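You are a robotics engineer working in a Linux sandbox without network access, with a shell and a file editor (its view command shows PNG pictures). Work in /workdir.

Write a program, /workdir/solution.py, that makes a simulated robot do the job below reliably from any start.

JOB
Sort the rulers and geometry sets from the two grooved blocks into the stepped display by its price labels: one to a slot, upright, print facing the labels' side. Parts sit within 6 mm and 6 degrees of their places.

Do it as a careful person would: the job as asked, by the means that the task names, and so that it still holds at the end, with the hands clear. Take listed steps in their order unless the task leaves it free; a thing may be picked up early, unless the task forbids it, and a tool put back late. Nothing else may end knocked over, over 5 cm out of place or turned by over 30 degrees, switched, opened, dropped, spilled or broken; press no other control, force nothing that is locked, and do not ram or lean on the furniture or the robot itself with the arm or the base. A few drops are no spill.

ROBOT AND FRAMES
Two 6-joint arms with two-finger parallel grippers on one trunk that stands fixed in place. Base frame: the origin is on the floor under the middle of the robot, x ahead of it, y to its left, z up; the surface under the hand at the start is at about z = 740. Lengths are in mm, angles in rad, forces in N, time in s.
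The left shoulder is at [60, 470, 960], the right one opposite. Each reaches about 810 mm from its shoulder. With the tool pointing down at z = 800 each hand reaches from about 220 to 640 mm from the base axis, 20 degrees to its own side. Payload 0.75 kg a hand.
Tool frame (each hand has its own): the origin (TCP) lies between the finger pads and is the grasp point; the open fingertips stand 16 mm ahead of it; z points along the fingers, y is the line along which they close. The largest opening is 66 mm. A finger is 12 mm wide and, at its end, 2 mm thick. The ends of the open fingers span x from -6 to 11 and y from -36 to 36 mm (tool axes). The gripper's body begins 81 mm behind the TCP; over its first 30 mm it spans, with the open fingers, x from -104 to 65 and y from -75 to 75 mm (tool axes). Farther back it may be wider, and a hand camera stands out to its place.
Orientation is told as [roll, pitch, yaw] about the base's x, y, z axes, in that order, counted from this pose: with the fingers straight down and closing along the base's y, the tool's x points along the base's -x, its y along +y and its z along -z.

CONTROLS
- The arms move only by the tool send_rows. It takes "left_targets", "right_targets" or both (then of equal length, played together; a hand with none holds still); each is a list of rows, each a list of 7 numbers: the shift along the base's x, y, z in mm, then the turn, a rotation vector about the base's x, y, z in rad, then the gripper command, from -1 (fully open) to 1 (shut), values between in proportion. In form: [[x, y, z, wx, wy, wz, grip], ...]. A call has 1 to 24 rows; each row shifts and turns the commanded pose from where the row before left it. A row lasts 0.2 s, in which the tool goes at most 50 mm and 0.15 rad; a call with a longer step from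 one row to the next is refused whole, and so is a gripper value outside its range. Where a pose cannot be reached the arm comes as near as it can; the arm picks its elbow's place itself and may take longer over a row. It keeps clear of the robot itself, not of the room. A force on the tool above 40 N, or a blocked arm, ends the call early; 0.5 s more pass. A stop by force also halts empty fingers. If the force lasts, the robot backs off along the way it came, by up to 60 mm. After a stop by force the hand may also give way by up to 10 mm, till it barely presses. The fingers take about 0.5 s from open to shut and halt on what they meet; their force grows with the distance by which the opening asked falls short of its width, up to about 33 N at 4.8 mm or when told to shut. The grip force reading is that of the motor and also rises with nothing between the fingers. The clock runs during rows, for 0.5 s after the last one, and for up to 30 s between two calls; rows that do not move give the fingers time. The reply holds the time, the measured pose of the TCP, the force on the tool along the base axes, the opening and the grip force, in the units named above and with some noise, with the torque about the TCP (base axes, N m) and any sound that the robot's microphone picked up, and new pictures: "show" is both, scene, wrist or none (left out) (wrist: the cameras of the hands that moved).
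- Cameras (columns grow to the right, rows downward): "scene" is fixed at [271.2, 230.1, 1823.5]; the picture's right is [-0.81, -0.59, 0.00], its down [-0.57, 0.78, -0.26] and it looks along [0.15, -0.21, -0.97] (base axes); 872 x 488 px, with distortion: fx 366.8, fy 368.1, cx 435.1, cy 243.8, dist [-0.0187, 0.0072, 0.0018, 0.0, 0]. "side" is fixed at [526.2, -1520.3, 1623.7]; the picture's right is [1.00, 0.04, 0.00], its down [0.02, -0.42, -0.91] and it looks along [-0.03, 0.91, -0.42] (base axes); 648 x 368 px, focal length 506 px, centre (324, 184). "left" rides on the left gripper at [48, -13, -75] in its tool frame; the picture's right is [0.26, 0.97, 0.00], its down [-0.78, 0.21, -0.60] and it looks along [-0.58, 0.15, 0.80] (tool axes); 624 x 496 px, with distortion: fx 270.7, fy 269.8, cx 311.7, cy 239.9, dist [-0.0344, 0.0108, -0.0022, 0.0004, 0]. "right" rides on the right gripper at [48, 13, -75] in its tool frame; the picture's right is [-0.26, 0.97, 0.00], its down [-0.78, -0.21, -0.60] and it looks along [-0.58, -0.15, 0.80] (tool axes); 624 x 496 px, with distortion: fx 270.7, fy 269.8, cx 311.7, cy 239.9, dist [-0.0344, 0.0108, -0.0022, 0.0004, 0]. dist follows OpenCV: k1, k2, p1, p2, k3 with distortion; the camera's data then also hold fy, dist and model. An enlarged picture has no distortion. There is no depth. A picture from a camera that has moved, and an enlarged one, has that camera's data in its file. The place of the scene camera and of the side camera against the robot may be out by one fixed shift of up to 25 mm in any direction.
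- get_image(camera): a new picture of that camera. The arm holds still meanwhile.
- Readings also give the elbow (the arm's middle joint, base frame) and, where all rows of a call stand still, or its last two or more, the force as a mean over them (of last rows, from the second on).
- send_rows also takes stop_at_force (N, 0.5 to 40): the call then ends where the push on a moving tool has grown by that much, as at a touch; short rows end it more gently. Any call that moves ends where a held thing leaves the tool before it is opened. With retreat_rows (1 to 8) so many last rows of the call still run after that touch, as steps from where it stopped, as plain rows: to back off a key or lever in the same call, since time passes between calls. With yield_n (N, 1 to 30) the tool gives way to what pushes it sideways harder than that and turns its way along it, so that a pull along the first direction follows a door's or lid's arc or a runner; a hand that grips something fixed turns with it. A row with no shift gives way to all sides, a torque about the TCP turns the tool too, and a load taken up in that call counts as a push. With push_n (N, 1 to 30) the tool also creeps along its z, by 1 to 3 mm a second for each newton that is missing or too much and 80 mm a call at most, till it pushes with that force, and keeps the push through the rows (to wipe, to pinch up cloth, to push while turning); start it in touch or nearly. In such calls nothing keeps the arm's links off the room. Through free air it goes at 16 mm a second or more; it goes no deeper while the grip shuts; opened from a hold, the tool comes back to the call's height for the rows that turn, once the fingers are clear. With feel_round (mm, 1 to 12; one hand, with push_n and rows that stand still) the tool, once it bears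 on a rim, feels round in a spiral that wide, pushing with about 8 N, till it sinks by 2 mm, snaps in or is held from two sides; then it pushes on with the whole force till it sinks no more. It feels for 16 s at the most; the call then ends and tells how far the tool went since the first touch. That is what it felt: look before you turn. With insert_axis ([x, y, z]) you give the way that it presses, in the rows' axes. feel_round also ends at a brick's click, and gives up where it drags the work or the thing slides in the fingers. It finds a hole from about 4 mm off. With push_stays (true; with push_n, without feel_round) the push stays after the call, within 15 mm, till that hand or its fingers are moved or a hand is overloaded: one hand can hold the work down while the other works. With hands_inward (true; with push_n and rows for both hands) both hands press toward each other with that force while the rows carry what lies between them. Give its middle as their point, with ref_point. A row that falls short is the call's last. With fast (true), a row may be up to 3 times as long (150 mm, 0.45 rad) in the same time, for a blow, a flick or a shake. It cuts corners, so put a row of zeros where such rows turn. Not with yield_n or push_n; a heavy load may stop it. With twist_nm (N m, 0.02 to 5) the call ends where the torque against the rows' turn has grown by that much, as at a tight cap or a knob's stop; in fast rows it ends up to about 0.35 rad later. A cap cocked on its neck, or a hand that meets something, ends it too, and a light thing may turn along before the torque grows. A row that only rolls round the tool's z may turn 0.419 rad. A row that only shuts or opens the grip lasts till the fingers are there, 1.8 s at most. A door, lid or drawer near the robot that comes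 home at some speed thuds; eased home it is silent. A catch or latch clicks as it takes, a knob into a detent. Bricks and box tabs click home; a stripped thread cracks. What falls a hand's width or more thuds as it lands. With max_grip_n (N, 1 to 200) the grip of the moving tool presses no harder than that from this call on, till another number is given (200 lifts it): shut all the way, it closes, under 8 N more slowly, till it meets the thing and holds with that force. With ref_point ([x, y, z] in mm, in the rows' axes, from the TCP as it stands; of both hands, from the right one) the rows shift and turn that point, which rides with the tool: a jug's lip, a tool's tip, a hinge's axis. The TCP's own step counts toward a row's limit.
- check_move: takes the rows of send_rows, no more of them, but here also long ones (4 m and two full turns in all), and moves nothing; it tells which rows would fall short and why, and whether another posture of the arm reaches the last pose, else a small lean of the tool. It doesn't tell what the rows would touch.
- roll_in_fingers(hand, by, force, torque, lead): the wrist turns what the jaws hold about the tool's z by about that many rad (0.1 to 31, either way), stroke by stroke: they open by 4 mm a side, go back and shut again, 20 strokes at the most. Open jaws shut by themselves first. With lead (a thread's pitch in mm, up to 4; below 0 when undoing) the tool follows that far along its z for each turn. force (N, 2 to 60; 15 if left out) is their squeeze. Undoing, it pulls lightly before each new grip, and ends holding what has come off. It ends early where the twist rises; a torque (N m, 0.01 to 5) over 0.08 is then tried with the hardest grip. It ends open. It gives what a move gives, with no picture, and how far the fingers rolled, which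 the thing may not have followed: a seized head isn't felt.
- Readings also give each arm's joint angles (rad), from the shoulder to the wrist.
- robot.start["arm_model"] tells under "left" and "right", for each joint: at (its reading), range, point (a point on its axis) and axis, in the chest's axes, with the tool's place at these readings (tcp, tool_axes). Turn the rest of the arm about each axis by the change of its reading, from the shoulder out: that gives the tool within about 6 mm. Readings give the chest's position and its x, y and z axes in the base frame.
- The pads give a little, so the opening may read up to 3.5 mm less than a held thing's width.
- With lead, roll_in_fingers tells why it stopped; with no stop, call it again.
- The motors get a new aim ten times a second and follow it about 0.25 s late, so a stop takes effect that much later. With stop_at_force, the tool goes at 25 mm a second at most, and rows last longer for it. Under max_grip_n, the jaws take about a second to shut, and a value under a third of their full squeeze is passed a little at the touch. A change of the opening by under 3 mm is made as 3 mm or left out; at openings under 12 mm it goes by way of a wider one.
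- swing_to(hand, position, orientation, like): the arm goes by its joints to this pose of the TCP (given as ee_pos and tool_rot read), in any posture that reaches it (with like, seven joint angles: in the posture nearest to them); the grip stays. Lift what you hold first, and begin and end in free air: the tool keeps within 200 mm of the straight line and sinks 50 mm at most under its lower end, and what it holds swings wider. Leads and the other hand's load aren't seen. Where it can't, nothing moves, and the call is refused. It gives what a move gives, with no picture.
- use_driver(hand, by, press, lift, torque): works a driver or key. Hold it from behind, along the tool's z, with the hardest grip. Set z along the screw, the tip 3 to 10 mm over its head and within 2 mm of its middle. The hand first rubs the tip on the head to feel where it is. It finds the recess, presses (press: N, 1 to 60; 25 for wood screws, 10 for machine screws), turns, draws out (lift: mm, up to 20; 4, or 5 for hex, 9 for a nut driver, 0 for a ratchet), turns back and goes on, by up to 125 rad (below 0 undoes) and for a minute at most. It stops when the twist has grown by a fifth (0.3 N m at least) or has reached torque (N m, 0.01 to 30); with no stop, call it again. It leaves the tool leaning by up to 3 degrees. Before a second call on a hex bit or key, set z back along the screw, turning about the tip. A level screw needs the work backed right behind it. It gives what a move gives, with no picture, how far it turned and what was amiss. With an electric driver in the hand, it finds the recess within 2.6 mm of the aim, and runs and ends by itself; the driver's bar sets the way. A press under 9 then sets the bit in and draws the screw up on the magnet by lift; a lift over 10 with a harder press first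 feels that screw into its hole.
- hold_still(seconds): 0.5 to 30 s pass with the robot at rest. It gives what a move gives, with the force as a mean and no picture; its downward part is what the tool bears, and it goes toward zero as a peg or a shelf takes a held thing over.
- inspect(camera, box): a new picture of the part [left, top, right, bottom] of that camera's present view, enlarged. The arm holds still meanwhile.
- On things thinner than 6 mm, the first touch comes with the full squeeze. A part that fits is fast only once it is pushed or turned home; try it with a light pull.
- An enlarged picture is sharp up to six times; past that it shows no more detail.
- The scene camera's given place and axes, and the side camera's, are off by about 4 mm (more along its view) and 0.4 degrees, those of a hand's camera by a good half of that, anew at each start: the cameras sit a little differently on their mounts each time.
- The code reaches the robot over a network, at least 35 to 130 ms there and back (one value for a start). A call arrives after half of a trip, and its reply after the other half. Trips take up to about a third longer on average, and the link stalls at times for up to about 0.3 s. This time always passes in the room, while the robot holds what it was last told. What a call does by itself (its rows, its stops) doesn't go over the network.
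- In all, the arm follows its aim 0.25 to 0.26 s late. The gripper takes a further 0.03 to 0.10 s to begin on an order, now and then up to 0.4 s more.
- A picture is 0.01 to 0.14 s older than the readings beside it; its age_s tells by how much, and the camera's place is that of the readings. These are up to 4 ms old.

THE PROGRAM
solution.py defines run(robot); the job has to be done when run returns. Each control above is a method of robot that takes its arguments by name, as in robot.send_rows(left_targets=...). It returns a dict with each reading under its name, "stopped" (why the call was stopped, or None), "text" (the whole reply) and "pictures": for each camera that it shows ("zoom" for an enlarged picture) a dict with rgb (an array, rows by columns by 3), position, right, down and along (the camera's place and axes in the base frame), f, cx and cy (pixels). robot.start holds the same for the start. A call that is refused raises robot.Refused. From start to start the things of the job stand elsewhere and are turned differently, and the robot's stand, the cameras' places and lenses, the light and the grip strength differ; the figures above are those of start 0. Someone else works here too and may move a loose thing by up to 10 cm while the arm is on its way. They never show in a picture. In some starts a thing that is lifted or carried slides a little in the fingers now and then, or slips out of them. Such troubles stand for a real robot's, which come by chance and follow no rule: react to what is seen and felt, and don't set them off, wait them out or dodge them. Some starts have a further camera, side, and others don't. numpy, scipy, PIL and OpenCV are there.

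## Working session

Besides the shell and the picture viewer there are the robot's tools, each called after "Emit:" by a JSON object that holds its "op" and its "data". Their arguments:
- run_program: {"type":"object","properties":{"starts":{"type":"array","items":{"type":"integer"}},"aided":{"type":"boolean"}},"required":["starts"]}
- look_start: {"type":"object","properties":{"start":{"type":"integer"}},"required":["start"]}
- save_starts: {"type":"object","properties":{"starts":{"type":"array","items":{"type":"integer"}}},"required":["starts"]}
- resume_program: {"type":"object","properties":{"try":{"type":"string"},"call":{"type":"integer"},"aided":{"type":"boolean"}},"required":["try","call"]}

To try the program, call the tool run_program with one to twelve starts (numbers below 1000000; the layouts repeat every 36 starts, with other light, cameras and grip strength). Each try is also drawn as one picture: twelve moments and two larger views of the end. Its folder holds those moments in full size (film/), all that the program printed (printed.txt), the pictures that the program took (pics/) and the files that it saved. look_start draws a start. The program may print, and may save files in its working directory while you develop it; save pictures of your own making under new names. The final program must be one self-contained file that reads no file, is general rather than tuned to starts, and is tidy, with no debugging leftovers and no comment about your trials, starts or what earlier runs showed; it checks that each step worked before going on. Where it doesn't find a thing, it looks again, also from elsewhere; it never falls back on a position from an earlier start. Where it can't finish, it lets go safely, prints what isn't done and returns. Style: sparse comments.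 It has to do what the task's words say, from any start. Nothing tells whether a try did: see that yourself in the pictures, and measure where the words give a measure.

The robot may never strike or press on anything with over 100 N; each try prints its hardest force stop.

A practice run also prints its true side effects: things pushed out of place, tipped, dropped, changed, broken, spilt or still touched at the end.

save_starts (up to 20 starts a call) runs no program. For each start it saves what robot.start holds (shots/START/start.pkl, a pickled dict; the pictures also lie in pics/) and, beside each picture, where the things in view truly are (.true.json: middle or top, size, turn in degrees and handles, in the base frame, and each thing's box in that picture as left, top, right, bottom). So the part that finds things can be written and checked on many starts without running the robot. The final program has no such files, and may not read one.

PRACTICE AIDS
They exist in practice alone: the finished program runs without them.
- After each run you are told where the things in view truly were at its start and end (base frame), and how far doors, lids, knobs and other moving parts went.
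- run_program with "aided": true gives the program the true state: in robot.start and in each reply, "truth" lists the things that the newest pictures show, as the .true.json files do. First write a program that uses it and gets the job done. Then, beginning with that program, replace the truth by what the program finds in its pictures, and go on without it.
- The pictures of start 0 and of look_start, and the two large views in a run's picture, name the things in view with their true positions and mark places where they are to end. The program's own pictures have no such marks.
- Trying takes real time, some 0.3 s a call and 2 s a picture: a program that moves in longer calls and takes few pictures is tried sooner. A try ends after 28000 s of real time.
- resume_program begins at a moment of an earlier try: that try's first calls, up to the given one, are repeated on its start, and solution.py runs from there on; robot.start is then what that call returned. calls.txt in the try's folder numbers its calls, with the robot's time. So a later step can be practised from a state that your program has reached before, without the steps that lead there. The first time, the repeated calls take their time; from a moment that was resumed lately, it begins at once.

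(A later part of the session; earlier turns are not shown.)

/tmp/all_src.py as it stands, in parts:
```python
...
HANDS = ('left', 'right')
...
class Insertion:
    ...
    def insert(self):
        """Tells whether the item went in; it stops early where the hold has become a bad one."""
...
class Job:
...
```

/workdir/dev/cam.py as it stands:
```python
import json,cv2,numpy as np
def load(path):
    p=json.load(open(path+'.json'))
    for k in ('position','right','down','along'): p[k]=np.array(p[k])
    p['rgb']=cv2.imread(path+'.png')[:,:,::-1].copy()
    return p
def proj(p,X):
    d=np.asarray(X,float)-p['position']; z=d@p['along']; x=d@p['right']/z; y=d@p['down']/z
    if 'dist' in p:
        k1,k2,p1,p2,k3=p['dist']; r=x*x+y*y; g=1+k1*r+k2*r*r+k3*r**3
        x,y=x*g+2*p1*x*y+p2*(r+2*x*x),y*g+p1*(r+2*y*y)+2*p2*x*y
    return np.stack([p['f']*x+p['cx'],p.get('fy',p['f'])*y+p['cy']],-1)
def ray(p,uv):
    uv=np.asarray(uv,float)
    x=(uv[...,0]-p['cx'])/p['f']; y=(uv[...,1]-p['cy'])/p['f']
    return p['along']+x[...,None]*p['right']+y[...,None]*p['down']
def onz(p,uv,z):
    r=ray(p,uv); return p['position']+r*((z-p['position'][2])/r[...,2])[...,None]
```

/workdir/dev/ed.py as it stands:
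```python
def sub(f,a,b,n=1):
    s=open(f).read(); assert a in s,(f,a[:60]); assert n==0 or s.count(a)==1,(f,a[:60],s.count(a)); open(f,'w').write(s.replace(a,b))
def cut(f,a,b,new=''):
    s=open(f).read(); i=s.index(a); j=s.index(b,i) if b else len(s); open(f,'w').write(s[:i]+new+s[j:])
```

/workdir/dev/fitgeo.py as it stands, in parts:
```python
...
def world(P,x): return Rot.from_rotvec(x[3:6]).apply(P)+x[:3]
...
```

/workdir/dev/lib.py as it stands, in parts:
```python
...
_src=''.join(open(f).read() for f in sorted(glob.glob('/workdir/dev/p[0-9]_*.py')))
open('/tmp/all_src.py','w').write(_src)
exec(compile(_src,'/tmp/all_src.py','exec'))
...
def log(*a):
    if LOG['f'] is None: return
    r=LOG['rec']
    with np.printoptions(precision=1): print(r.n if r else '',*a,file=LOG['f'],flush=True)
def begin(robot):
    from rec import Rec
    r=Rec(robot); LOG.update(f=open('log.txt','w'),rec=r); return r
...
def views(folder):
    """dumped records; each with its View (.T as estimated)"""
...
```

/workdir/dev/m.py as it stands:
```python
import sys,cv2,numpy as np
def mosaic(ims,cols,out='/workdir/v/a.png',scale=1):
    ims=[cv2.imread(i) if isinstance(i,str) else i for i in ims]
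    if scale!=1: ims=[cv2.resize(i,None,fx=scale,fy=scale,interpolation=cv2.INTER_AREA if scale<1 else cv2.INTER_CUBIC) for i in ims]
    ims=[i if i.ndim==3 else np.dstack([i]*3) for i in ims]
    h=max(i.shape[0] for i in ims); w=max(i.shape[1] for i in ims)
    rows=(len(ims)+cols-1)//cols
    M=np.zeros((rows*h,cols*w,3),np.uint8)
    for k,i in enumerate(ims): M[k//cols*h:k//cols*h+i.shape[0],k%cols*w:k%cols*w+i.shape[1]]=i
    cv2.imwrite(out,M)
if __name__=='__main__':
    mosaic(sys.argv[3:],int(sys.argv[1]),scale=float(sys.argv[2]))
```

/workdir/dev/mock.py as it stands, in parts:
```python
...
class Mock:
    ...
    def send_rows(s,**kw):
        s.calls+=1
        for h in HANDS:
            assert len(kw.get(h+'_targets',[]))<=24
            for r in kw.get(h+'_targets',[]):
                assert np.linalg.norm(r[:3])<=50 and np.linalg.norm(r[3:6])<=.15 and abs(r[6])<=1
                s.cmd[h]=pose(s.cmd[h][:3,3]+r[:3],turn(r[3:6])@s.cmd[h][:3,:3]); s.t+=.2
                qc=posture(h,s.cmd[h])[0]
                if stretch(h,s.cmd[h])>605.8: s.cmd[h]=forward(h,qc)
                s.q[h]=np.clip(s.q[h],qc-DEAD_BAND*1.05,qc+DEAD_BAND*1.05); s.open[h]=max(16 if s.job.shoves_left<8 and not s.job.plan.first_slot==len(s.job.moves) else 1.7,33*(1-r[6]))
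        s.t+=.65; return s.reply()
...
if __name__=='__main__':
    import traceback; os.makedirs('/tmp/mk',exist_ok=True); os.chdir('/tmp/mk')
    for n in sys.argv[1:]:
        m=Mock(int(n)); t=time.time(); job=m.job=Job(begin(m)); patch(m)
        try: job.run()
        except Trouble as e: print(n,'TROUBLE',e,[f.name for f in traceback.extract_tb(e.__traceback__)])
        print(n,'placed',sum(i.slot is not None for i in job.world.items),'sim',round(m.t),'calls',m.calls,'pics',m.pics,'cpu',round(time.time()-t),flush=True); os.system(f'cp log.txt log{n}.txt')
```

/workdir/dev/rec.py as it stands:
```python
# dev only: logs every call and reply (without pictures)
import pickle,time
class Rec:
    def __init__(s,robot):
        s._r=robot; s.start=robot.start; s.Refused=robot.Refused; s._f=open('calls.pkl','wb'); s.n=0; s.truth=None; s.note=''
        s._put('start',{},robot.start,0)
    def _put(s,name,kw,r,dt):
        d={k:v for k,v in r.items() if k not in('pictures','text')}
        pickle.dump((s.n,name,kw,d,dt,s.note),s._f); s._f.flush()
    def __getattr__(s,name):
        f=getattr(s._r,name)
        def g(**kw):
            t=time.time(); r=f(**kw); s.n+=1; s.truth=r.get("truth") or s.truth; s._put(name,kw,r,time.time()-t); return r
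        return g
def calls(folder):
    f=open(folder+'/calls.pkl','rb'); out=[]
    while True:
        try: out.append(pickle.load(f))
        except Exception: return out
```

```bash
cd /workdir/dev; python - <<'E'
from ed import *
sub('mock.py',"16 if s.job.shoves_left<8 and not s.job.plan.first_slot==len(s.job.moves) else 1.7","16 if sys._getframe(4).f_code.co_name=='shove' else 1.7")
sub('mock.py',"os.makedirs('/tmp/mk',exist_ok=True); os.chdir('/tmp/mk')\n    for n in sys.argv[1:]:\n","\n    for n in sys.argv[1:]:\n        os.makedirs(f'/tmp/mk/{n}',exist_ok=True); os.chdir(f'/tmp/mk/{n}'); os.system('rm -f views.pkl')\n")
sub('mock.py',"; os.system(f'cp log.txt log{n}.txt')","; os.system('rm -f views.pkl calls.pkl')")
sub('mock.py',"'sim',round(m.t)","'shoves',8-job.shoves_left,'sim',round(m.t)")
E
rm mock_b.py; cat > pm.sh <<'E'
#!/bin/bash
# mock runs on two cores
cd /workdir/dev; printf '%s\n' "$@" | OMP_NUM_THREADS=1 OPENBLAS_NUM_THREADS=1 xargs -P2 -n1 python mock.py 2>&1
E
chmod +x pm.sh; sed -i "s#open('/tmp/all_src.py','w').write(_src)#open('/tmp/all_src.py','w').write(_src) if not os.path.exists('/tmp/all_src.py') or open('/tmp/all_src.py').read()!=_src else 0#" lib.py; ./pm.sh 0 1 2 3 5 6 7 8 9 10 11 12 13 14 15 16 17 18 19 20 21 22 23 24 25
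```

```text
0 placed 14 shoves 1 sim 1402 calls 711 pics 128 cpu 34
1 placed 14 shoves 2 sim 1806 calls 909 pics 143 cpu 53
2 placed 14 shoves 2 sim 1398 calls 735 pics 131 cpu 40
3 placed 14 shoves 2 sim 1461 calls 742 pics 133 cpu 44
5 placed 14 shoves 0 sim 1433 calls 706 pics 126 cpu 29
7 placed 14 shoves 0 sim 1187 calls 597 pics 121 cpu 30
6 placed 14 shoves 2 sim 1399 calls 692 pics 131 cpu 54
8 placed 14 shoves 1 sim 1379 calls 685 pics 127 cpu 43
9 placed 14 shoves 1 sim 1327 calls 678 pics 126 cpu 37
10 placed 14 shoves 0 sim 1324 calls 670 pics 124 cpu 30
11 placed 14 shoves 1 sim 1294 calls 653 pics 124 cpu 37
12 placed 14 shoves 0 sim 1235 calls 626 pics 122 cpu 43
13 placed 14 shoves 0 sim 1227 calls 610 pics 122 cpu 45
14 placed 14 shoves 1 sim 1409 calls 707 pics 129 cpu 63
15 TROUBLE there is no free place to pass the item on ['<module>', 'run', 'carry_on', 'deliver', 'hand_over', 'station']
15 placed 13 shoves 1 sim 1041 calls 557 pics 115 cpu 44
16 placed 14 shoves 0 sim 1362 calls 686 pics 126 cpu 27
17 placed 14 shoves 0 sim 1135 calls 580 pics 118 cpu 25
18 placed 14 shoves 0 sim 1230 calls 611 pics 121 cpu 28
19 placed 12 shoves 4 sim 1344 calls 657 pics 118 cpu 65
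20 placed 14 shoves 0 sim 1203 calls 615 pics 120 cpu 39
21 placed 14 shoves 0 sim 1397 calls 707 pics 126 cpu 28
22 placed 14 shoves 0 sim 1333 calls 664 pics 125 cpu 35
24 placed 14 shoves 0 sim 1215 calls 629 pics 121 cpu 27
23 placed 14 shoves 1 sim 1339 calls 689 pics 125 cpu 37
25 placed 14 shoves 0 sim 1208 calls 613 pics 121 cpu 38
```

```bash
cd /workdir; cat > dev/stub_job.txt <<'E'
import sys,traceback; sys.path.insert(0,'/workdir/dev')
from lib import *
def run(robot):
    job=Job(begin(robot))
    try: job.run()
    except Exception as e: log(traceback.format_exc()); print(repr(e))
    print('placed',sum(i.slot is not None for i in job.world.items))
E
cp dev/stub_job.txt solution.py
```

```text
(no output)
```

Emit:
{"op": "run_program", "data": {"starts": [0,23,2,4,16,18], "aided": true}}

```text
start 0: the program ran to its end; ended at 1593 s after 1108 calls; force stops 0; side effects: sort set is still touched; picture: runs/016_start0/film.png
truly, at the start (base frame, mm): stepped display middle [573.0, 28.0, 788.0], turned -88.0 degrees; long ruler middle [521.0, -232.0, 867.0], turned -65.0 degrees; short ruler middle [475.0, -261.0, 842.0], turned -65.0 degrees; long ruler middle [523.0, -360.0, 867.0], turned -65.0 degrees; short ruler middle [425.0, -400.0, 842.0], turned 115.0 degrees; violet ruler middle [387.0, -318.0, 848.0], turned -65.0 degrees; geometry set middle [557.0, -321.0, 855.0], turned -65.0 degrees; long ruler middle [497.0, 335.0, 867.0], turned -85.0 degrees; short ruler middle [445.0, 301.0, 842.0], turned -85.0 degrees; violet ruler middle [488.0, 415.0, 848.0], turned -85.0 degrees; geometry set middle [438.0, -311.0, 855.0], turned 115.0 degrees; long ruler middle [438.0, 405.0, 867.0], turned 95.0 degrees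; short ruler middle [333.0, 391.0, 842.0], turned -85.0 degrees; violet ruler middle [342.0, 297.0, 848.0], turned 95.0 degrees; geometry set middle [389.0, 316.0, 855.0], turned -85.0 degrees; grooved block middle [409.0, 348.0, 762.0], turned -85.0 degrees
truly, at the end (base frame, mm): stepped display middle [542.0, 41.0, 788.0], turned -86.0 degrees; long ruler middle [553.0, 182.0, 896.0], turned -85.0 degrees; short ruler middle [556.0, 107.0, 871.0], turned -86.0 degrees; long ruler middle [594.0, 185.0, 911.0], turned -86.0 degrees; short ruler middle [472.0, 100.0, 841.0], turned -86.0 degrees; violet ruler middle [605.0, 34.0, 892.0], turned -85.0 degrees; geometry set middle [531.0, -76.0, 869.0], turned -86.0 degrees; long ruler middle [510.0, 179.0, 881.0], turned -86.0 degrees; short ruler middle [600.0, 111.0, 886.0], turned -86.0 degrees; violet ruler middle [564.0, 30.0, 877.0], turned -86.0 degrees; geometry set middle [611.0, -69.0, 944.0], turned -86.0 degrees; long ruler middle [466.0, 175.0, 866.0], turned -86.0 degrees; short ruler middle [514.0, 104.0, 856.0], turned -86.0 degrees; violet ruler middle [522.0, 28.0, 862.0], turned -85.0 degrees; geometry set middle [572.0, -72.0, 884.0], turned -86.0 degrees; shelf plan middle [822.0, 66.0, 879.0], turned -91.0 degrees
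Unseen('the geometry set is not seen in the right hand')
placed 13

start 23: the program ran to its end; ended at 1639 s after 1072 calls; force stops 0; side effects: none; picture: runs/016_start23/film.png
truly, at the start (base frame, mm): stepped display middle [453.0, 22.0, 788.0], turned -99.0 degrees; long ruler middle [570.0, -256.0, 867.0], turned -65.0 degrees; short ruler middle [523.0, -285.0, 842.0], turned -65.0 degrees; long ruler middle [572.0, -384.0, 867.0], turned -65.0 degrees; short ruler middle [473.0, -424.0, 842.0], turned 115.0 degrees; violet ruler middle [436.0, -342.0, 848.0], turned -65.0 degrees; geometry set middle [606.0, -345.0, 855.0], turned -65.0 degrees; long ruler middle [581.0, 333.0, 867.0], turned -84.0 degrees; short ruler middle [530.0, 298.0, 842.0], turned -84.0 degrees; violet ruler middle [572.0, 413.0, 848.0], turned -84.0 degrees; geometry set middle [487.0, -335.0, 855.0], turned 115.0 degrees; long ruler middle [522.0, 403.0, 867.0], turned 96.0 degrees; short ruler middle [417.0, 388.0, 842.0], turned -84.0 degrees; violet ruler middle [427.0, 293.0, 848.0], turned 96.0 degrees; geometry set middle [474.0, 313.0, 855.0], turned -84.0 degrees; grooved block middle [493.0, 345.0, 762.0], turned -84.0 degrees
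truly, at the end (base frame, mm): stepped display middle [453.0, 22.0, 788.0], turned -99.0 degrees; long ruler middle [539.0, 150.0, 911.0], turned -99.0 degrees; short ruler middle [526.0, 75.0, 886.0], turned -99.0 degrees; long ruler middle [452.0, 164.0, 881.0], turned -99.0 degrees; short ruler middle [484.0, 82.0, 871.0], turned -99.0 degrees; violet ruler middle [514.0, -1.0, 892.0], turned -99.0 degrees; geometry set middle [497.0, -102.0, 899.0], turned -99.0 degrees; long ruler middle [495.0, 158.0, 896.0], turned -99.0 degrees; short ruler middle [401.0, 96.0, 841.0], turned -99.0 degrees; violet ruler middle [431.0, 14.0, 862.0], turned -99.0 degrees; geometry set middle [455.0, -96.0, 884.0], turned -99.0 degrees; long ruler middle [411.0, 172.0, 866.0], turned -99.0 degrees; short ruler middle [443.0, 89.0, 856.0], turned -99.0 degrees; violet ruler middle [472.0, 8.0, 877.0], turned -99.0 degrees; geometry set middle [414.0, -88.0, 869.0], turned -99.0 degrees
a geometry set was put in the display, but is not seen standing there
placed 14

start 2: the program ran to its end; ended at 1320 s after 865 calls; force stops 1, the hardest at 40 N; side effects: sort violet is still touched; picture: runs/016_start2/film.png
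truly, at the start (base frame, mm): stepped display middle [557.0, 18.0, 788.0], turned 68.0 degrees; long ruler middle [593.0, -265.0, 867.0], turned -92.0 degrees; short ruler middle [539.0, -270.0, 842.0], turned -92.0 degrees; long ruler middle [536.0, -380.0, 867.0], turned -92.0 degrees; short ruler middle [431.0, -371.0, 842.0], turned 88.0 degrees; violet ruler middle [435.0, -281.0, 848.0], turned -92.0 degrees; geometry set middle [585.0, -361.0, 855.0], turned -92.0 degrees; long ruler middle [632.0, 318.0, 867.0], turned -118.0 degrees; short ruler middle [571.0, 317.0, 842.0], turned -118.0 degrees; violet ruler middle [669.0, 389.0, 848.0], turned -118.0 degrees; geometry set middle [483.0, -298.0, 855.0], turned 88.0 degrees; long ruler middle [622.0, 408.0, 867.0], turned 62.0 degrees; short ruler middle [527.0, 455.0, 842.0], turned -118.0 degrees; violet ruler middle [482.0, 371.0, 848.0], turned 62.0 degrees; geometry set middle [532.0, 361.0, 855.0], turned -118.0 degrees; grooved block middle [505.0, -324.0, 762.0], turned -92.0 degrees
truly, at the end (base frame, mm): stepped display middle [557.0, 18.0, 788.0], turned 68.0 degrees; long ruler middle [593.0, -265.0, 867.0], turned -92.0 degrees; short ruler middle [539.0, -270.0, 842.0], turned -92.0 degrees; long ruler middle [523.0, -118.0, 881.0], turned 68.0 degrees; short ruler middle [590.0, -66.0, 841.0], turned 67.0 degrees; violet ruler middle [502.0, 48.0, 942.0], turned 68.0 degrees; geometry set middle [582.0, 133.0, 884.0], turned 68.0 degrees; long ruler middle [561.0, -136.0, 866.0], turned 67.0 degrees; short ruler middle [551.0, -49.0, 856.0], turned 68.0 degrees; violet ruler middle [542.0, 38.0, 877.0], turned 67.0 degrees; geometry set middle [544.0, 148.0, 899.0], turned 68.0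 degrees; long ruler middle [651.0, 434.0, 867.0], turned 52.0 degrees; short ruler middle [512.0, -34.0, 871.0], turned 68.0 degrees; violet ruler middle [579.0, 21.0, 862.0], turned 68.0 degrees; geometry set middle [622.0, 117.0, 869.0], turned 68.0 degrees; grooved block middle [590.0, 411.0, 762.0], turned -128.0 degrees
Trouble('the right arm was stopped: stopped in row 22 (right hand): the force on the tool passed its limit at 40 N (the readings are from after the stop); the commanded pose is now the measured one')
placed 10

start 4: the program ran to its end; ended at 1324 s after 880 calls; force stops 0; side effects: none; picture: runs/016_start4/film.png
truly, at the start (base frame, mm): stepped display middle [455.0, -30.0, 788.0], turned 166.0 degrees; long ruler middle [644.0, -240.0, 867.0], turned -100.0 degrees; short ruler middle [590.0, -237.0, 842.0], turned -100.0 degrees; long ruler middle [573.0, -346.0, 867.0], turned -100.0 degrees; short ruler middle [469.0, -323.0, 842.0], turned 80.0 degrees; violet ruler middle [485.0, -235.0, 848.0], turned -100.0 degrees; geometry set middle [623.0, -334.0, 855.0], turned -100.0 degrees; long ruler middle [565.0, 291.0, 867.0], turned -68.0 degrees; short ruler middle [527.0, 243.0, 842.0], turned -68.0 degrees; violet ruler middle [534.0, 365.0, 848.0], turned -68.0 degrees; geometry set middle [531.0, -258.0, 855.0], turned 80.0 degrees; long ruler middle [489.0, 341.0, 867.0], turned 112.0 degrees; short ruler middle [393.0, 297.0, 842.0], turned -68.0 degrees; violet ruler middle [429.0, 209.0, 848.0], turned 112.0 degrees; geometry set middle [469.0, 241.0, 855.0], turned -68.0 degrees; grooved block middle [478.0, 277.0, 762.0], turned -68.0 degrees
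truly, at the end (base frame, mm): stepped display middle [455.0, -30.0, 788.0], turned 166.0 degrees; long ruler middle [574.0, -126.0, 911.0], turned 166.0 degrees; short ruler middle [500.0, -109.0, 886.0], turned 166.0 degrees; long ruler middle [596.0, -45.0, 881.0], turned 165.0 degrees; short ruler middle [532.0, 16.0, 841.0], turned 165.0 degrees; violet ruler middle [427.0, -88.0, 892.0], turned 166.0 degrees; geometry set middle [338.0, -22.0, 884.0], turned 166.0 degrees; long ruler middle [584.0, -85.0, 896.0], turned 166.0 degrees; short ruler middle [511.0, -66.0, 871.0], turned 166.0 degrees; violet ruler middle [449.0, -7.0, 862.0], turned 166.0 degrees; geometry set middle [326.0, -62.0, 899.0], turned 166.0 degrees; long ruler middle [606.0, -3.0, 866.0], turned 165.0 degrees; short ruler middle [521.0, -25.0, 856.0], turned 166.0 degrees; violet ruler middle [438.0, -46.0, 877.0], turned 166.0 degrees; geometry set middle [347.0, 20.0, 869.0], turned 165.0 degrees
placed 14

start 16: the program ran to its end; ended at 1812 s after 1248 calls; force stops 0; side effects: none; picture: runs/016_start16/film.png
truly, at the start (base frame, mm): stepped display middle [493.0, 3.0, 788.0], turned -162.0 degrees; long ruler middle [689.0, -277.0, 867.0], turned -118.0 degrees; short ruler middle [638.0, -258.0, 842.0], turned -118.0 degrees; long ruler middle [588.0, -356.0, 867.0], turned -118.0 degrees; short ruler middle [497.0, -303.0, 842.0], turned 62.0 degrees; violet ruler middle [539.0, -223.0, 848.0], turned -118.0 degrees; geometry set middle [640.0, -360.0, 855.0], turned -118.0 degrees; long ruler middle [589.0, 472.0, 867.0], turned -47.0 degrees; short ruler middle [570.0, 413.0, 842.0], turned -47.0 degrees; violet ruler middle [533.0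, 530.0, 848.0], turned -47.0 degrees; geometry set middle [575.0, -259.0, 855.0], turned 62.0 degrees; long ruler middle [500.0, 491.0, 867.0], turned 133.0 degrees; short ruler middle [426.0, 415.0, 842.0], turned -47.0 degrees; violet ruler middle [491.0, 346.0, 848.0], turned 133.0 degrees; geometry set middle [517.0, 391.0, 855.0], turned -47.0 degrees; grooved block middle [512.0, 428.0, 762.0], turned -47.0 degrees
truly, at the end (base frame, mm): stepped display middle [493.0, 3.0, 788.0], turned -162.0 degrees; long ruler middle [645.0, -14.0, 911.0], turned -162.0 degrees; short ruler middle [573.0, -38.0, 886.0], turned -162.0 degrees; long ruler middle [607.0, 106.0, 866.0], turned -163.0 degrees; short ruler middle [535.0, 83.0, 841.0], turned -162.0 degrees; violet ruler middle [500.0, -61.0, 892.0], turned -162.0 degrees; geometry set middle [389.0, -53.0, 884.0], turned -162.0 degrees; long ruler middle [633.0, 27.0, 896.0], turned -162.0 degrees; short ruler middle [560.0, 3.0, 871.0], turned -162.0 degrees; violet ruler middle [488.0, -20.0, 877.0], turned -162.0 degrees; geometry set middle [375.0, -13.0, 869.0], turned -162.0 degrees; long ruler middle [618.0, 68.0, 881.0], turned -162.0 degrees; short ruler middle [547.0, 42.0, 856.0], turned -162.0 degrees; violet ruler middle [476.0, 19.0, 862.0], turned -162.0 degrees; geometry set middle [402.0, -93.0, 899.0], turned -162.0 degrees
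placed 14

start 18: the program ran to its end; ended at 1285 s after 871 calls; force stops 0; side effects: none; picture: runs/016_start18/film.png
truly, at the start (base frame, mm): stepped display middle [404.0, 27.0, 788.0], turned 95.0 degrees; long ruler middle [531.0, -210.0, 867.0], turned -73.0 degrees; short ruler middle [481.0, -233.0, 842.0], turned -73.0 degrees; long ruler middle [515.0, -338.0, 867.0], turned -73.0 degrees; short ruler middle [412.0, -363.0, 842.0], turned 107.0 degrees; violet ruler middle [387.0, -277.0, 848.0], turned -73.0 degrees; geometry set middle [554.0, -304.0, 855.0], turned -73.0 degrees; long ruler middle [543.0, 327.0, 867.0], turned -83.0 degrees; short ruler middle [493.0, 291.0, 842.0], turned -83.0 degrees; violet ruler middle [532.0, 407.0, 848.0], turned -83.0 degrees; geometry set middle [438.0, -277.0, 855.0], turned 107.0 degrees; long ruler middle [483.0, 396.0, 867.0], turned 97.0 degrees; short ruler middle [378.0, 378.0, 842.0], turned -83.0 degrees; violet ruler middle [390.0, 284.0, 848.0], turned 97.0 degrees; geometry set middle [437.0, 305.0, 855.0], turned -83.0 degrees; header board middle [440.0, -907.0, 871.0], turned -82.0 degrees
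truly, at the end (base frame, mm): stepped display middle [404.0, 27.0, 788.0], turned 95.0 degrees; long ruler middle [351.0, -118.0, 911.0], turned 95.0 degrees; short ruler middle [431.0, -35.0, 856.0], turned 95.0 degrees; long ruler middle [479.0, -107.0, 866.0], turned 95.0 degrees; short ruler middle [473.0, -31.0, 841.0], turned 95.0 degrees; violet ruler middle [382.0, 36.0, 877.0], turned 95.0 degrees; geometry set middle [332.0, 137.0, 899.0], turned 95.0 degrees; long ruler middle [396.0, -114.0, 896.0], turned 95.0 degrees; short ruler middle [347.0, -42.0, 886.0], turned 95.0 degrees; violet ruler middle [341.0, 34.0, 892.0], turned 95.0 degrees; geometry set middle [374.0, 140.0, 884.0], turned 95.0 degrees; long ruler middle [437.0, -112.0, 881.0], turned 95.0 degrees; short ruler middle [389.0, -39.0, 871.0], turned 95.0 degrees; violet ruler middle [424.0, 41.0, 862.0], turned 95.0 degrees; geometry set middle [416.0, 145.0, 869.0], turned 95.0 degrees
placed 14
```

```bash
cd /workdir; cat > dev/ls.sh <<'E'
#!/bin/bash
# short summary of run logs
for f in "$@"; do echo "$(basename $f): moves $(grep -c ' MOVE' $f/log.txt) missed $(grep -c MISSED $f/log.txt) chains $(grep -c CHAIN $f/log.txt) refit $(grep -c ' refit' $f/log.txt) poor $(awk '$2=="refit" && $5<0.17' $f/log.txt | wc -l) nomatch $(grep -c 'match.*False' $f/log.txt) faces $(grep -c ' face ' $f/log.txt) shoves $(grep -c SHOVE $f/log.txt) trouble $(grep -c TROUBLE $f/log.txt) stop $(grep -c STOPPED $f/log.txt)"; done
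E
chmod +x dev/ls.sh; dev/ls.sh runs/016_*; grep -h -E 'SHOVE|RELOC|wall' runs/016_*/log.txt; grep -h haul runs/016_start0/log.txt runs/016_start23/log.txt;  grep -v -E ' (drive|foot|truth) ' runs/016_start0/log.txt | tail -48 | cut -c1-150
```

```text
016_start0: moves 14 missed 7 chains 26 refit 62 poor 4 nomatch 0 faces 29 shoves 1 trouble 0 stop 0
016_start16: moves 14 missed 12 chains 29 refit 77 poor 4 nomatch 0 faces 39 shoves 0 trouble 0 stop 0
016_start18: moves 14 missed 2 chains 18 refit 50 poor 0 nomatch 2 faces 19 shoves 0 trouble 0 stop 0
016_start2: moves 11 missed 6 chains 19 refit 52 poor 0 nomatch 0 faces 25 shoves 1 trouble 0 stop 1
016_start23: moves 14 missed 6 chains 24 refit 62 poor 3 nomatch 0 faces 31 shoves 1 trouble 0 stop 0
016_start4: moves 14 missed 3 chains 19 refit 51 poor 2 nomatch 2 faces 20 shoves 0 trouble 0 stop 0
73 SHOVE display left [496.1  85.  782. ] [-29.8  11.7   0. ] [-27.7  14.4   0.    0.    0.    2. ]
89 wall 18.7
104 RELOCATED display [-2.2 -0.5  1.1  0.   0.   0.7]
80 SHOVE left block left [489.6 307.3 765. ] [ 9.8 44.9  0. ] [19.  31.5  0.   0.   0.  -9. ]
105 RELOCATED left block [4.2 1.7 2.1 0.  0.  0.2]
101 SHOVE right block right [ 407.5 -292.6  765. ] [  8.1 -59.4   0. ] [ 19.  -29.6   0.    0.    0.   14.8]
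129 RELOCATED right block [ 2.8  1.3  0.3  0.   0.  -0.4]
89 haul 0.0 [ -3.9   1.  -10.6  12.6  13.   -6.8] [ 1.1  3.1 10.8]
90 haul 0.02 [ -9.    2.9 -10.9  24.8  28.6  -1.9] [ 26.6 -17.1   9.3]
91 haul 0.11 [-11.3   4.6 -11.1  30.3  40.9 -10.5] [ 25.3 -18.1   5.2]
92 haul 0.28 [-11.1   5.3 -11.7  30.6  41.  -15.4] [ 27.2 -19.9   6. ]
93 haul 0.45 [-10.8   5.5 -12.6  32.3  41.5 -15.5] [ 25.8 -18.6  11.3]
94 haul 0.61 [-11.    5.7 -13.7  35.2  43.5 -10.5] [ 28.3 -20.8   7.7]
95 haul 0.76 [-12.    5.7 -15.3  39.5  42.9  -2.8] [ 26.  -18.4  10. ]
96 haul 0.92 [-12.1   6.2 -17.2  40.   45.1  -3.9] [ 28.3 -20.3   3.2]
97 haul 1.0 [-12.4   6.9 -19.3  43.3  48.1  -3.4] [ 19.5 -14.4  13.2]
112 haul 0.0 [ -3.4  -6.6  -8.5 -25.6  18.   -6.4] [-1.3  2.9  5.9]
113 haul 0.12 [ -1.4  -5.1  -6.3 -17.6  13.5   1.5] [0.7 6.  3.1]
114 haul 0.23 [ 0.4 -4.  -1.9 -5.2  1.8  4.5] [ 2.4  9.4 -2.9]
115 haul 0.37 [ 1.7 -1.6  3.3  7.  -9.   1.8] [ 3.2 11.3 -8.3]
116 haul 0.49 [  2.2   0.2   5.    8.4 -11.6   8.4] [  3.9  12.  -11.4]
117 haul 0.59 [  2.4   0.1   4.2   1.4 -10.2  11.3] [ 4.  10.7 -8.5]
118 haul 0.67 [ 2.5 -1.1  2.9  2.  -6.2  1.8] [ 4.  10.2 -9.2]
119 haul 0.75 [ 1.8 -2.3  1.6  0.9 -3.6  2.2] [ 3.6 10.4 -8.5]
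120 haul 0.85 [ 1.8 -2.1  1.9  0.7 -1.1  4.9] [ 4.2  9.9 -6.2]
121 haul 0.95 [ 2.4 -2.   2.6  1.6 -2.4  8.6] [ 4.6 10.9 -8. ]
122 haul 1.05 [ 2.4 -0.4  3.4  4.9 -7.5  6.3] [ 2.7 10.  -5.2]
1068 refit geometry set 0.33 [-0.  0.] 0.0
1074 stands 0.36 [-0.5  0.5] 0.4
1074 MOVE geometry set 6 (3, 3) ['R90/-18']
1080 confirm right block ['scene', 'left']
1081 match scene right block True 1.3 (0.9847715736040609, 194) 0
1085 arrived True
1086 grip right geometry set 3.1
1093 CHAIN ['R90/-18']
1097 face left 473 -0.9 0.54
1097 confirm display ['left', 'scene']
1098 match left display True 1.1 (0.9803921568627451, 100) 0
1099 facing 0.14 0.1 0.02
1099 refit geometry set 0.14 [-0.5 -0.1] 0.1
1100 face left 454 -0.75 0.62
1100 confirm display ['scene']
1101 match scene display True 0.9 (1.0, 174) 0
1102 facing 0.11 0.17 0.02
1102 refit geometry set 0.11 [-2.2 -0.2] 0.7
1103 face left 475 -0.92 0.54
1103 confirm display ['left', 'scene']
1104 match left display True 0.9 (0.9924242424242424, 131) 0
1105 facing 0.1 0.16 0.02
1105 refit geometry set 0.1 [-5.9  0.5] 1.7
1106 face left 471 -0.78 0.5
1106 confirm display ['left', 'scene']
1107 match left display True 0.7 (0.9690721649484536, 94) 1
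1108 facing 0.14 0.1 0.02
1108 refit geometry set 0.14 [-0.5 -0.1] 0.1
1108 Traceback (most recent call last):
  File "solution.py", line 5, in run
    try: job.run()
         ~~~~~~~^^
  File "/tmp/all_src.py", line 2167, in run
    while self.carry_on():
          ~~~~~~~~~~~~~^^
  File "/tmp/all_src.py", line 2161, in carry_on
    self.deliver(item, j)
    ~~~~~~~~~~~~^^^^^^^^^
  File "/tmp/all_src.py", line 2131, in deliver
    insertion.approach()
    ~~~~~~~~~~~~~~~~~~^^
  File "/tmp/all_src.py", line 1980, in approach
    self.eyes.measure(self.item, self.thing, [self.over(-self.depth), backed(self.over(-self.depth))])
    ~~~~~~~~~~~~~~~~~^^^^^^^^^^^^^^^^^^^^^^^^^^^^^^^^^^^^^^^^^^^^^^^^^^^^^^^^^^^^^^^^^^^^^^^^^^^^^^^^^
  File "/tmp/all_src.py", line 1890, in measure
    raise Unseen(f'the {item.kind} is not seen in the {item.holder} hand')
lib.Unseen: the geometry set is not seen in the right hand
```

```bash
cd /workdir; grep -v -E ' (foot|truth) ' runs/016_start2/log.txt | grep -B22 STOPPED | cut -c1-190; grep -B14 -A2 MISSED runs/016_start16/log.txt | grep -v -E ' (drive) ' | cut -c1-110 | head -90
```

```text
845 drive right 26 [-1.3 -1.3 10.1] [ -4. -17.  -9.   6.  16. -34.] 19 27
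846 drive right 2 [-0.5 -0.8 -2. ] [ 0. -0.  9. -1. -4.  1.] 24 27
847 drive right 2 [-1.4  0.1 -2. ] [ 2. -4. 13.  3. -8.  2.] 24 23
848 drive right 1 [-0.9 -0.7 -3. ] [  1.  -2.  15.   2. -10.  -1.] 23 24
849 drive right 1 [-0.  -0.7 -0.6] [ 1. -0.  5. -6. -2.  1.] 24 21
849 confirm right block ['right', 'scene', 'left']
850 match right right block True 1.4 (0.9763313609467456, 165) 2
851 drive right 2 [1.3 2.  0.6] [  1.  11. -20.  -3.  10.  -4.] -19 -23
852 drive right 2 [ 0.1 -0.   0.7] [ 1. -3.  3. -1. -3.  4.] -24 -23
853 drive right 2 [-0.7 -0.7 -0.1] [-1. -1.  2.  3.  2.  5.] -22 -25
854 drive right 2 [ 0.2 -0.8 -0.6] [-2.  2. -1.  1.  2.  5.] -22 -23
854 arrived True
855 grip right violet ruler 0.0
856 drive right 2 [ 0.1 -0.3  0.3] [ 0. -2.  2. -2. -2. -0.] -24 -23
857 drive right 2 [ 0.2 -0.1 -0.2] [-1. -1.  1.  3. -3.  0.] -23 -24
858 drive right 2 [ 0.8 -0.2 -1. ] [-2.  5. -4. -1.  2. -4.] -22 -23
859 drive right 2 [-0.   0.2 -0.7] [ 1.  2. -0. -2.  1.  2.] -24 -31
860 drive right 2 [-0.5 -0.7  1.1] [-0. -6.  6.  0. -3. -0.] -24 -26
861 drive right 2 [0.3 1.1 0.3] [ 1.  4. -8.  1.  4. -3.] -21 -31
862 drive right 2 [0.9 0.2 1.4] [ 1. -3. -0. -5. -3.  1.] -24 -28
863 drive right 2 [0.7 0.2 1.2] [ 1.  3. -6. -6.  5. -0.] -23 -26
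863 CHAIN ['R-45/-18f']
865 STOPPED time_s: 1320.2
482 foot [ 0.4  0.6 10.7] 0.0
483 foot [ 0.3 -0.8  5.2] 0.0
484 foot [-0.9 -0.3  2.4] 0.0
485 foot [-1.9 -0.7  0.3] 1.9
486 foot [-2.4 -0.8  0.2] 5.8
487 MISSED [-2.5 -1.6  0.2] [0. 0.]
--
800 foot [ 1.  -0.4  9.9] 0.0
801 foot [-1.5 -2.   8.4] 0.0
802 foot [-1.5  0.5  2.9] 0.0
803 foot [-4.7  0.3  1.6] 2.7
804 foot [-7.3 -0.8  1.3] 6.4
805 MISSED [-5.9  1.3  1.1] [0. 0.]
--
810 refit geometry set 0.2 [3.1 0.7] 1.1
810 truth geometry set [-2.2  2.  -3. ] -161.0 89 {'foot_top_z': [837.0, 1051.0]}
812 foot [-0.6 -0.2 10.1] 0.0
813 foot [0.4 2.3 4.4] 0.0
814 foot [1.3 3.  1.2] 0.0
815 foot [-1.9  1.1  0.5] 3.3
816 foot [-4.6 -1.1 -0. ] 6.8
817 MISSED [-3.3  1.4 -0.3] [0. 0.]
--
825 foot [-0.2  0.3  9.6] 0.0
826 foot [-1.2  1.5  6.7] 0.0
827 foot [-1.1  1.9  3. ] 0.0
828 foot [-3.   1.   1.4] 2.4
829 foot [-5.3 -0.3  1. ] 5.9
830 MISSED [-4.8  1.6  0.7] [0.  1.5]
833 refit geometry set 0.2 [1.  0.4] 0.3
833 truth geometry set [-2.4  2.5 -3.1] -162.0 89 {'foot_top_z': [837.0, 1053.0]}
837 foot [ 0.2 -1.2  8.7] 0.0
838 foot [-0.  -2.5  4.7] 0.0
839 foot [-3.9 -3.3  4.5] 3.8
840 foot [-5.6 -3.1  4.5] 7.8
841 MISSED [-2.5 -0.4  4.2] [ 0. -2.]
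--
850 foot [-1.5  1.8 10.2] 0.0
851 foot [-3.3  0.4  9.4] 0.0
852 foot [-3.7  1.3  4.5] 0.0
853 foot [-2.3  0.9  1.9] 0.0
854 foot [-5.7 -0.2  1.3] 3.5
855 foot [-7.9 -1.6  0.9] 7.1
856 MISSED [-5.4  2.   0.8] [-1.5  1.5]
--
859 truth geometry set [-3.2  2.8 -3.1] -161.0 89 {'foot_top_z': [838.0, 1054.0]}
865 foot [ 1.6 -0.9 10.7] 0.0
866 foot [ 0.4 -2.   7.5] 0.0
867 foot [-0.7 -2.9  6. ] 2.6
868 foot [-3.2 -3.5  6. ] 6.5
869 MISSED [-3.1  0.1  5.7] [ 2.5 -0.5]
--
929 foot [-1.6 -3.8 13. ] 0.0
930 foot [-5.5 -2.2 13.1] 0.0
931 foot [-2.  -2.4  8.6] 0.0
932 foot [-0.1 -0.6  4.8] 0.0
933 foot [ 0.6 -0.4  1.8] 0.0
934 foot [ 0.  -0.5  1.8] 4.0
935 foot [-0.  -0.6  1.9] 8.1
936 MISSED [3.7 2.9 2.3] [0. 0.]
--
994 foot [-0.6 -0.9 10.8] 0.0
995 foot [-2.8 -1.8  9.8] 0.0
996 foot [-2.6 -0.1  8.9] 0.0
997 foot [-1.1 -0.9  4. ] 0.0
998 foot [ 0.5  0.3 -2.6] 0.0
999 foot [-1.6  1.8 -2.7] 3.9
1000 foot [-3.7  2.1 -2.6] 7.9
1001 MISSED [-1.9  3.8 -2.9] [0. 0.]
--
1005 truth long ruler [2.7 4.5 2.5] -162.0 90 {'foot_top_z': [859.0, 1095.0]}
1007 foot [ 0.2  0.3 10. ] 0.0
1008 foot [-2.2 -1.   9.5] 0.0
1009 foot [ 0.8 -2.7  1.1] 0.0
1010 foot [-1.  -3.2 -2.6] 0.0
1011 foot [-2.1 -3.3 -2.6] 4.0
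1012 foot [-4.2 -4.4 -2.7] 7.9
1013 MISSED [-0.9 -2.9 -2.7] [0. 0.]
--
1069 foot [-1.1 -0.6  9.1] 0.0
1070 foot [-1.4 -0.3  6.2] 0.0
1071 foot [-1.8 -0.7  3.8] 1.6
1072 foot [-2.4 -0.7  1.1] 0.0
1073 foot [-2.3  0.3 -1.9] 0.0
1074 foot [-3.1 -0.6 -2.2] 3.7
1075 foot [-3.6 -0.8 -2.3] 7.6
1076 MISSED [-0.6  1.4 -3.4] [0. 0.]
--
1137 foot [ 0.2 -2.3 10. ] 0.0
1138 foot [-1.8 -2.3  7.2] 0.0
```

```bash
cd /workdir; grep -A6 STOPPED runs/016_start2/log.txt | cut -c1-200; cd dev; python - <<'E'
from lib import *
from rec import calls
C=calls('/workdir/runs/016_start2')
for n,nm,kw,r,dt,_ in C[-3:]:
    print(n,nm,len(kw.get('right_targets',[])),r['right_ee_pos'],r['right_force'],r['right_joint angles'],r['right_wrist_torque'],r['left_ee_pos'],r.get('sound'))
print(np.array(C[-1][2]['right_targets'])[-8:])
# largest force readings in all runs
for f in sorted(glob.glob('/workdir/runs/016*')):
    C=calls(f); F=[(round(np.linalg.norm(r[h+'_force'])),n,h[0],round(r[h+'_joint angles'][3],2)) for n,nm,kw,r,dt,_ in C if nm=='send_rows' for h in HANDS if h+'_targets' in kw]
    print(f[-7:],sorted(F)[::-1][:7])
E
```

```text
865 STOPPED time_s: 1320.2
left_ee_pos: [410.7, 336.6, 1029.6]
left_tool_rot: [-0.154, -0.871, -0.968]
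left_force: [0.2, 1.1, 1.2]
left_wrist_torque: [-0.02, 0.11, -0.16]
left_opening: 33.6
left_gripper_force: 0.0
863 send_rows 2 [428.8, -262.4, 998.9] [-2.0, -1.2, -8.5] [0.777, 0.545, 0.0, 1.19, -0.632, 1.929, -0.812] [0.36, -0.15, 0.19] [410.7, 336.7, 1029.4] None
864 send_rows 24 [438.8, -108.3, 1140.5] [-18.0, -20.5, -14.5] [0.843, 0.49, 0.0, 0.632, -0.216, 1.714, 1.688] [-0.2, 0.35, -0.02] [410.7, 336.6, 1029.5] None
865 send_rows 22 [498.5, 52.1, 1027.8] [0.2, 0.6, 1.4] [0.806, 0.803, 0.0, 0.602, 0.265, 1.038, 2.735] [-0.04, -0.15, -0.04] [410.7, 336.6, 1029.6] None
[[ 38.16  -9.41   1.69   0.03  -0.01  -0.05   1.  ]
 [ 37.48 -11.83   1.83   0.03  -0.01  -0.05   1.  ]
 [ 36.65 -14.17   1.96   0.03  -0.01  -0.05   1.  ]
 [ 35.69 -16.44   2.09   0.03  -0.01  -0.05   1.  ]
 [ 31.12 -16.64   1.97   0.02  -0.01  -0.05   1.  ]
 [ 21.67 -12.96   1.46   0.02  -0.01  -0.03   1.  ]
 [  9.29 -10.08  23.61   0.04  -0.03  -0.02   1.  ]
 [ -0.12   0.12 -10.84  -0.    -0.     0.     1.  ]]
_start0 [(39, 512, 'l', 0.62), (38, 521, 'l', 0.6), (37, 534, 'l', 0.78), (36, 94, 'l', 0.97), (36, 82, 'l', 0.78), (36, 76, 'l', 0.76), (35, 351, 'l', 0.81)]
start16 [(35, 1065, 'r', 0.79), (35, 752, 'l', 0.75), (35, 747, 'l', 0.74), (35, 511, 'l', 0.67), (35, 230, 'l', 0.76), (34, 1092, 'r', 0.87), (34, 1068, 'r', 0.77)]
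start18 [(38, 648, 'r', 0.64), (38, 647, 'r', 0.62), (38, 451, 'r', 0.65), (37, 651, 'r', 0.75), (37, 650, 'r', 0.69), (37, 447, 'r', 0.48), (36, 672, 'r', 0.77)]
_start2 [(38, 697, 'r', 0.64), (36, 77, 'r', 0.73), (35, 700, 'r', 0.79), (35, 698, 'r', 0.73), (35, 283, 'r', 0.81), (35, 282, 'r', 0.81), (34, 178, 'r', 0.76)]
start23 [(35, 289, 'l', 0.73), (35, 285, 'l', 0.7), (34, 133, 'l', 0.67), (33, 290, 'l', 0.77), (33, 134, 'l', 0.73), (32, 304, 'l', 0.83), (32, 161, 'l', 0.82)]
_start4 [(36, 114, 'l', 0.62), (36, 112, 'l', 0.61), (35, 679, 'r', 0.53), (34, 632, 'l', 0.76), (34, 220, 'r', 0.68), (34, 115, 'l', 0.63), (33, 857, 'r', 0.72)]
```

View /workdir/runs/016_start2/film.png

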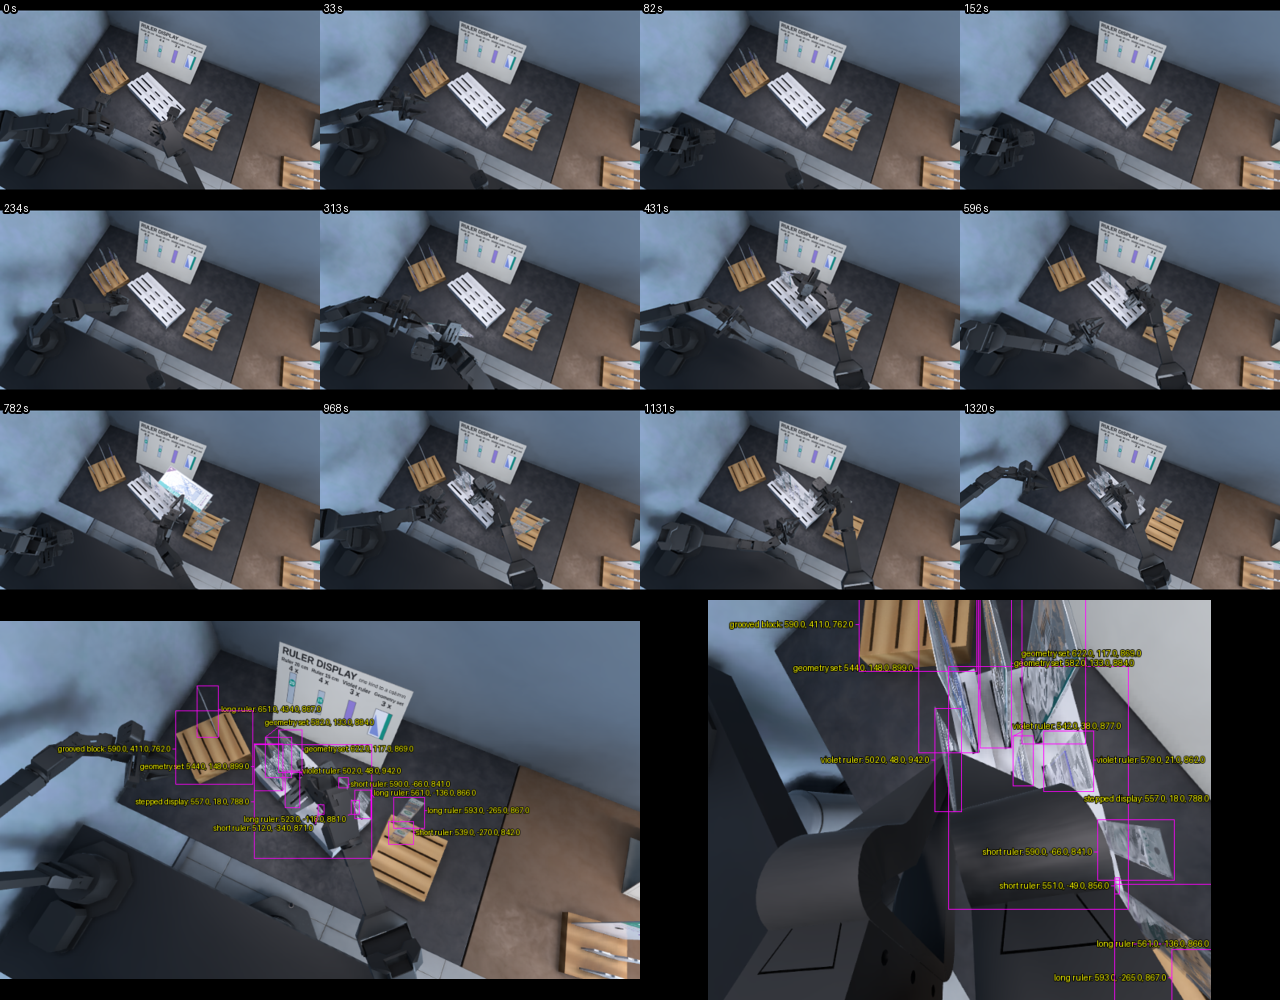

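```bash
cd /workdir/dev; grep -H -E 'refit|stands' ../runs/016_*/log.txt | awk '($2=="refit" && $5<0.2)||($2=="stands" && $3<0.17)' | sed 's#../runs/016_##; s#/log.txt##' | tr '\n' ';'; python ov.py 016_start0:1099,1102,1105 016_start16:810,833 016_start4:0 >/dev/null; python ov.py 016_start0:1099,1102,1105 016_start16:810,833,797
```

```text
start0:1099 refit geometry set 0.14 [-0.5 -0.1] 0.1;start0:1102 refit geometry set 0.11 [-2.2 -0.2] 0.7;start0:1105 refit geometry set 0.1 [-5.9  0.5] 1.7;start0:1108 refit geometry set 0.14 [-0.5 -0.1] 0.1;start16:820 refit geometry set 0.17 [-4.9  0.5] 1.5;start16:859 refit geometry set 0.19 [2.1 1.3] 0.9;start16:955 refit geometry set 0.13 [-0.5  0.5] 0.1;start16:961 stands 0.13 [2.5 2. ] 0.9;start16:1161 refit violet ruler 0.15 [0.5 0. ] 0.0;start16:1167 stands 0.13 [1.5 0. ] 0.6;start16:1229 refit geometry set 0.15 [0.  0.6] 0.1;start16:1235 refit geometry set 0.07 [25.7  4.2] 4.2;start16:1241 stands 0.09 [-3.  1.] 0.1;start16:1243 stands 0.1 [-2.5  2. ] 0.1;start16:1245 stands 0.14 [1. 2.] 0.2;start23:346 refit geometry set 0.18 [-3.2  0.2] 0.7;start23:359 refit geometry set 0.18 [1.7 0.3] 0.8;start23:376 refit geometry set 0.19 [ 3.2 -0.3] 0.9;start23:385 refit geometry set 0.14 [0.5 0. ] 0.0;start23:390 refit geometry set 0.09 [-1.  2.] 0.0;start23:395 stands 0.11 [-0.5  1.5] 0.2;start23:397 stands 0.11 [6.  1.1] 1.4;start23:399 stands 0.11 [1.  1.5] 0.4;start23:765 refit short ruler 0.18 [-3.7  0.5] 2.1;start23:1060 refit geometry set 0.19 [-0. -0.] 0.1;start23:1064 refit geometry set 0.16 [-0.5  0. ] 0.0;start4:697 refit geometry set 0.13 [0.5 1. ] 0.0;start4:703 stands 0.15 [-0.   1.5] 0.4;start4:787 refit geometry set 0.11 [2.2 0.5] 0.5;start4:792 stands 0.14 [1.  1.5] 0.4;
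```

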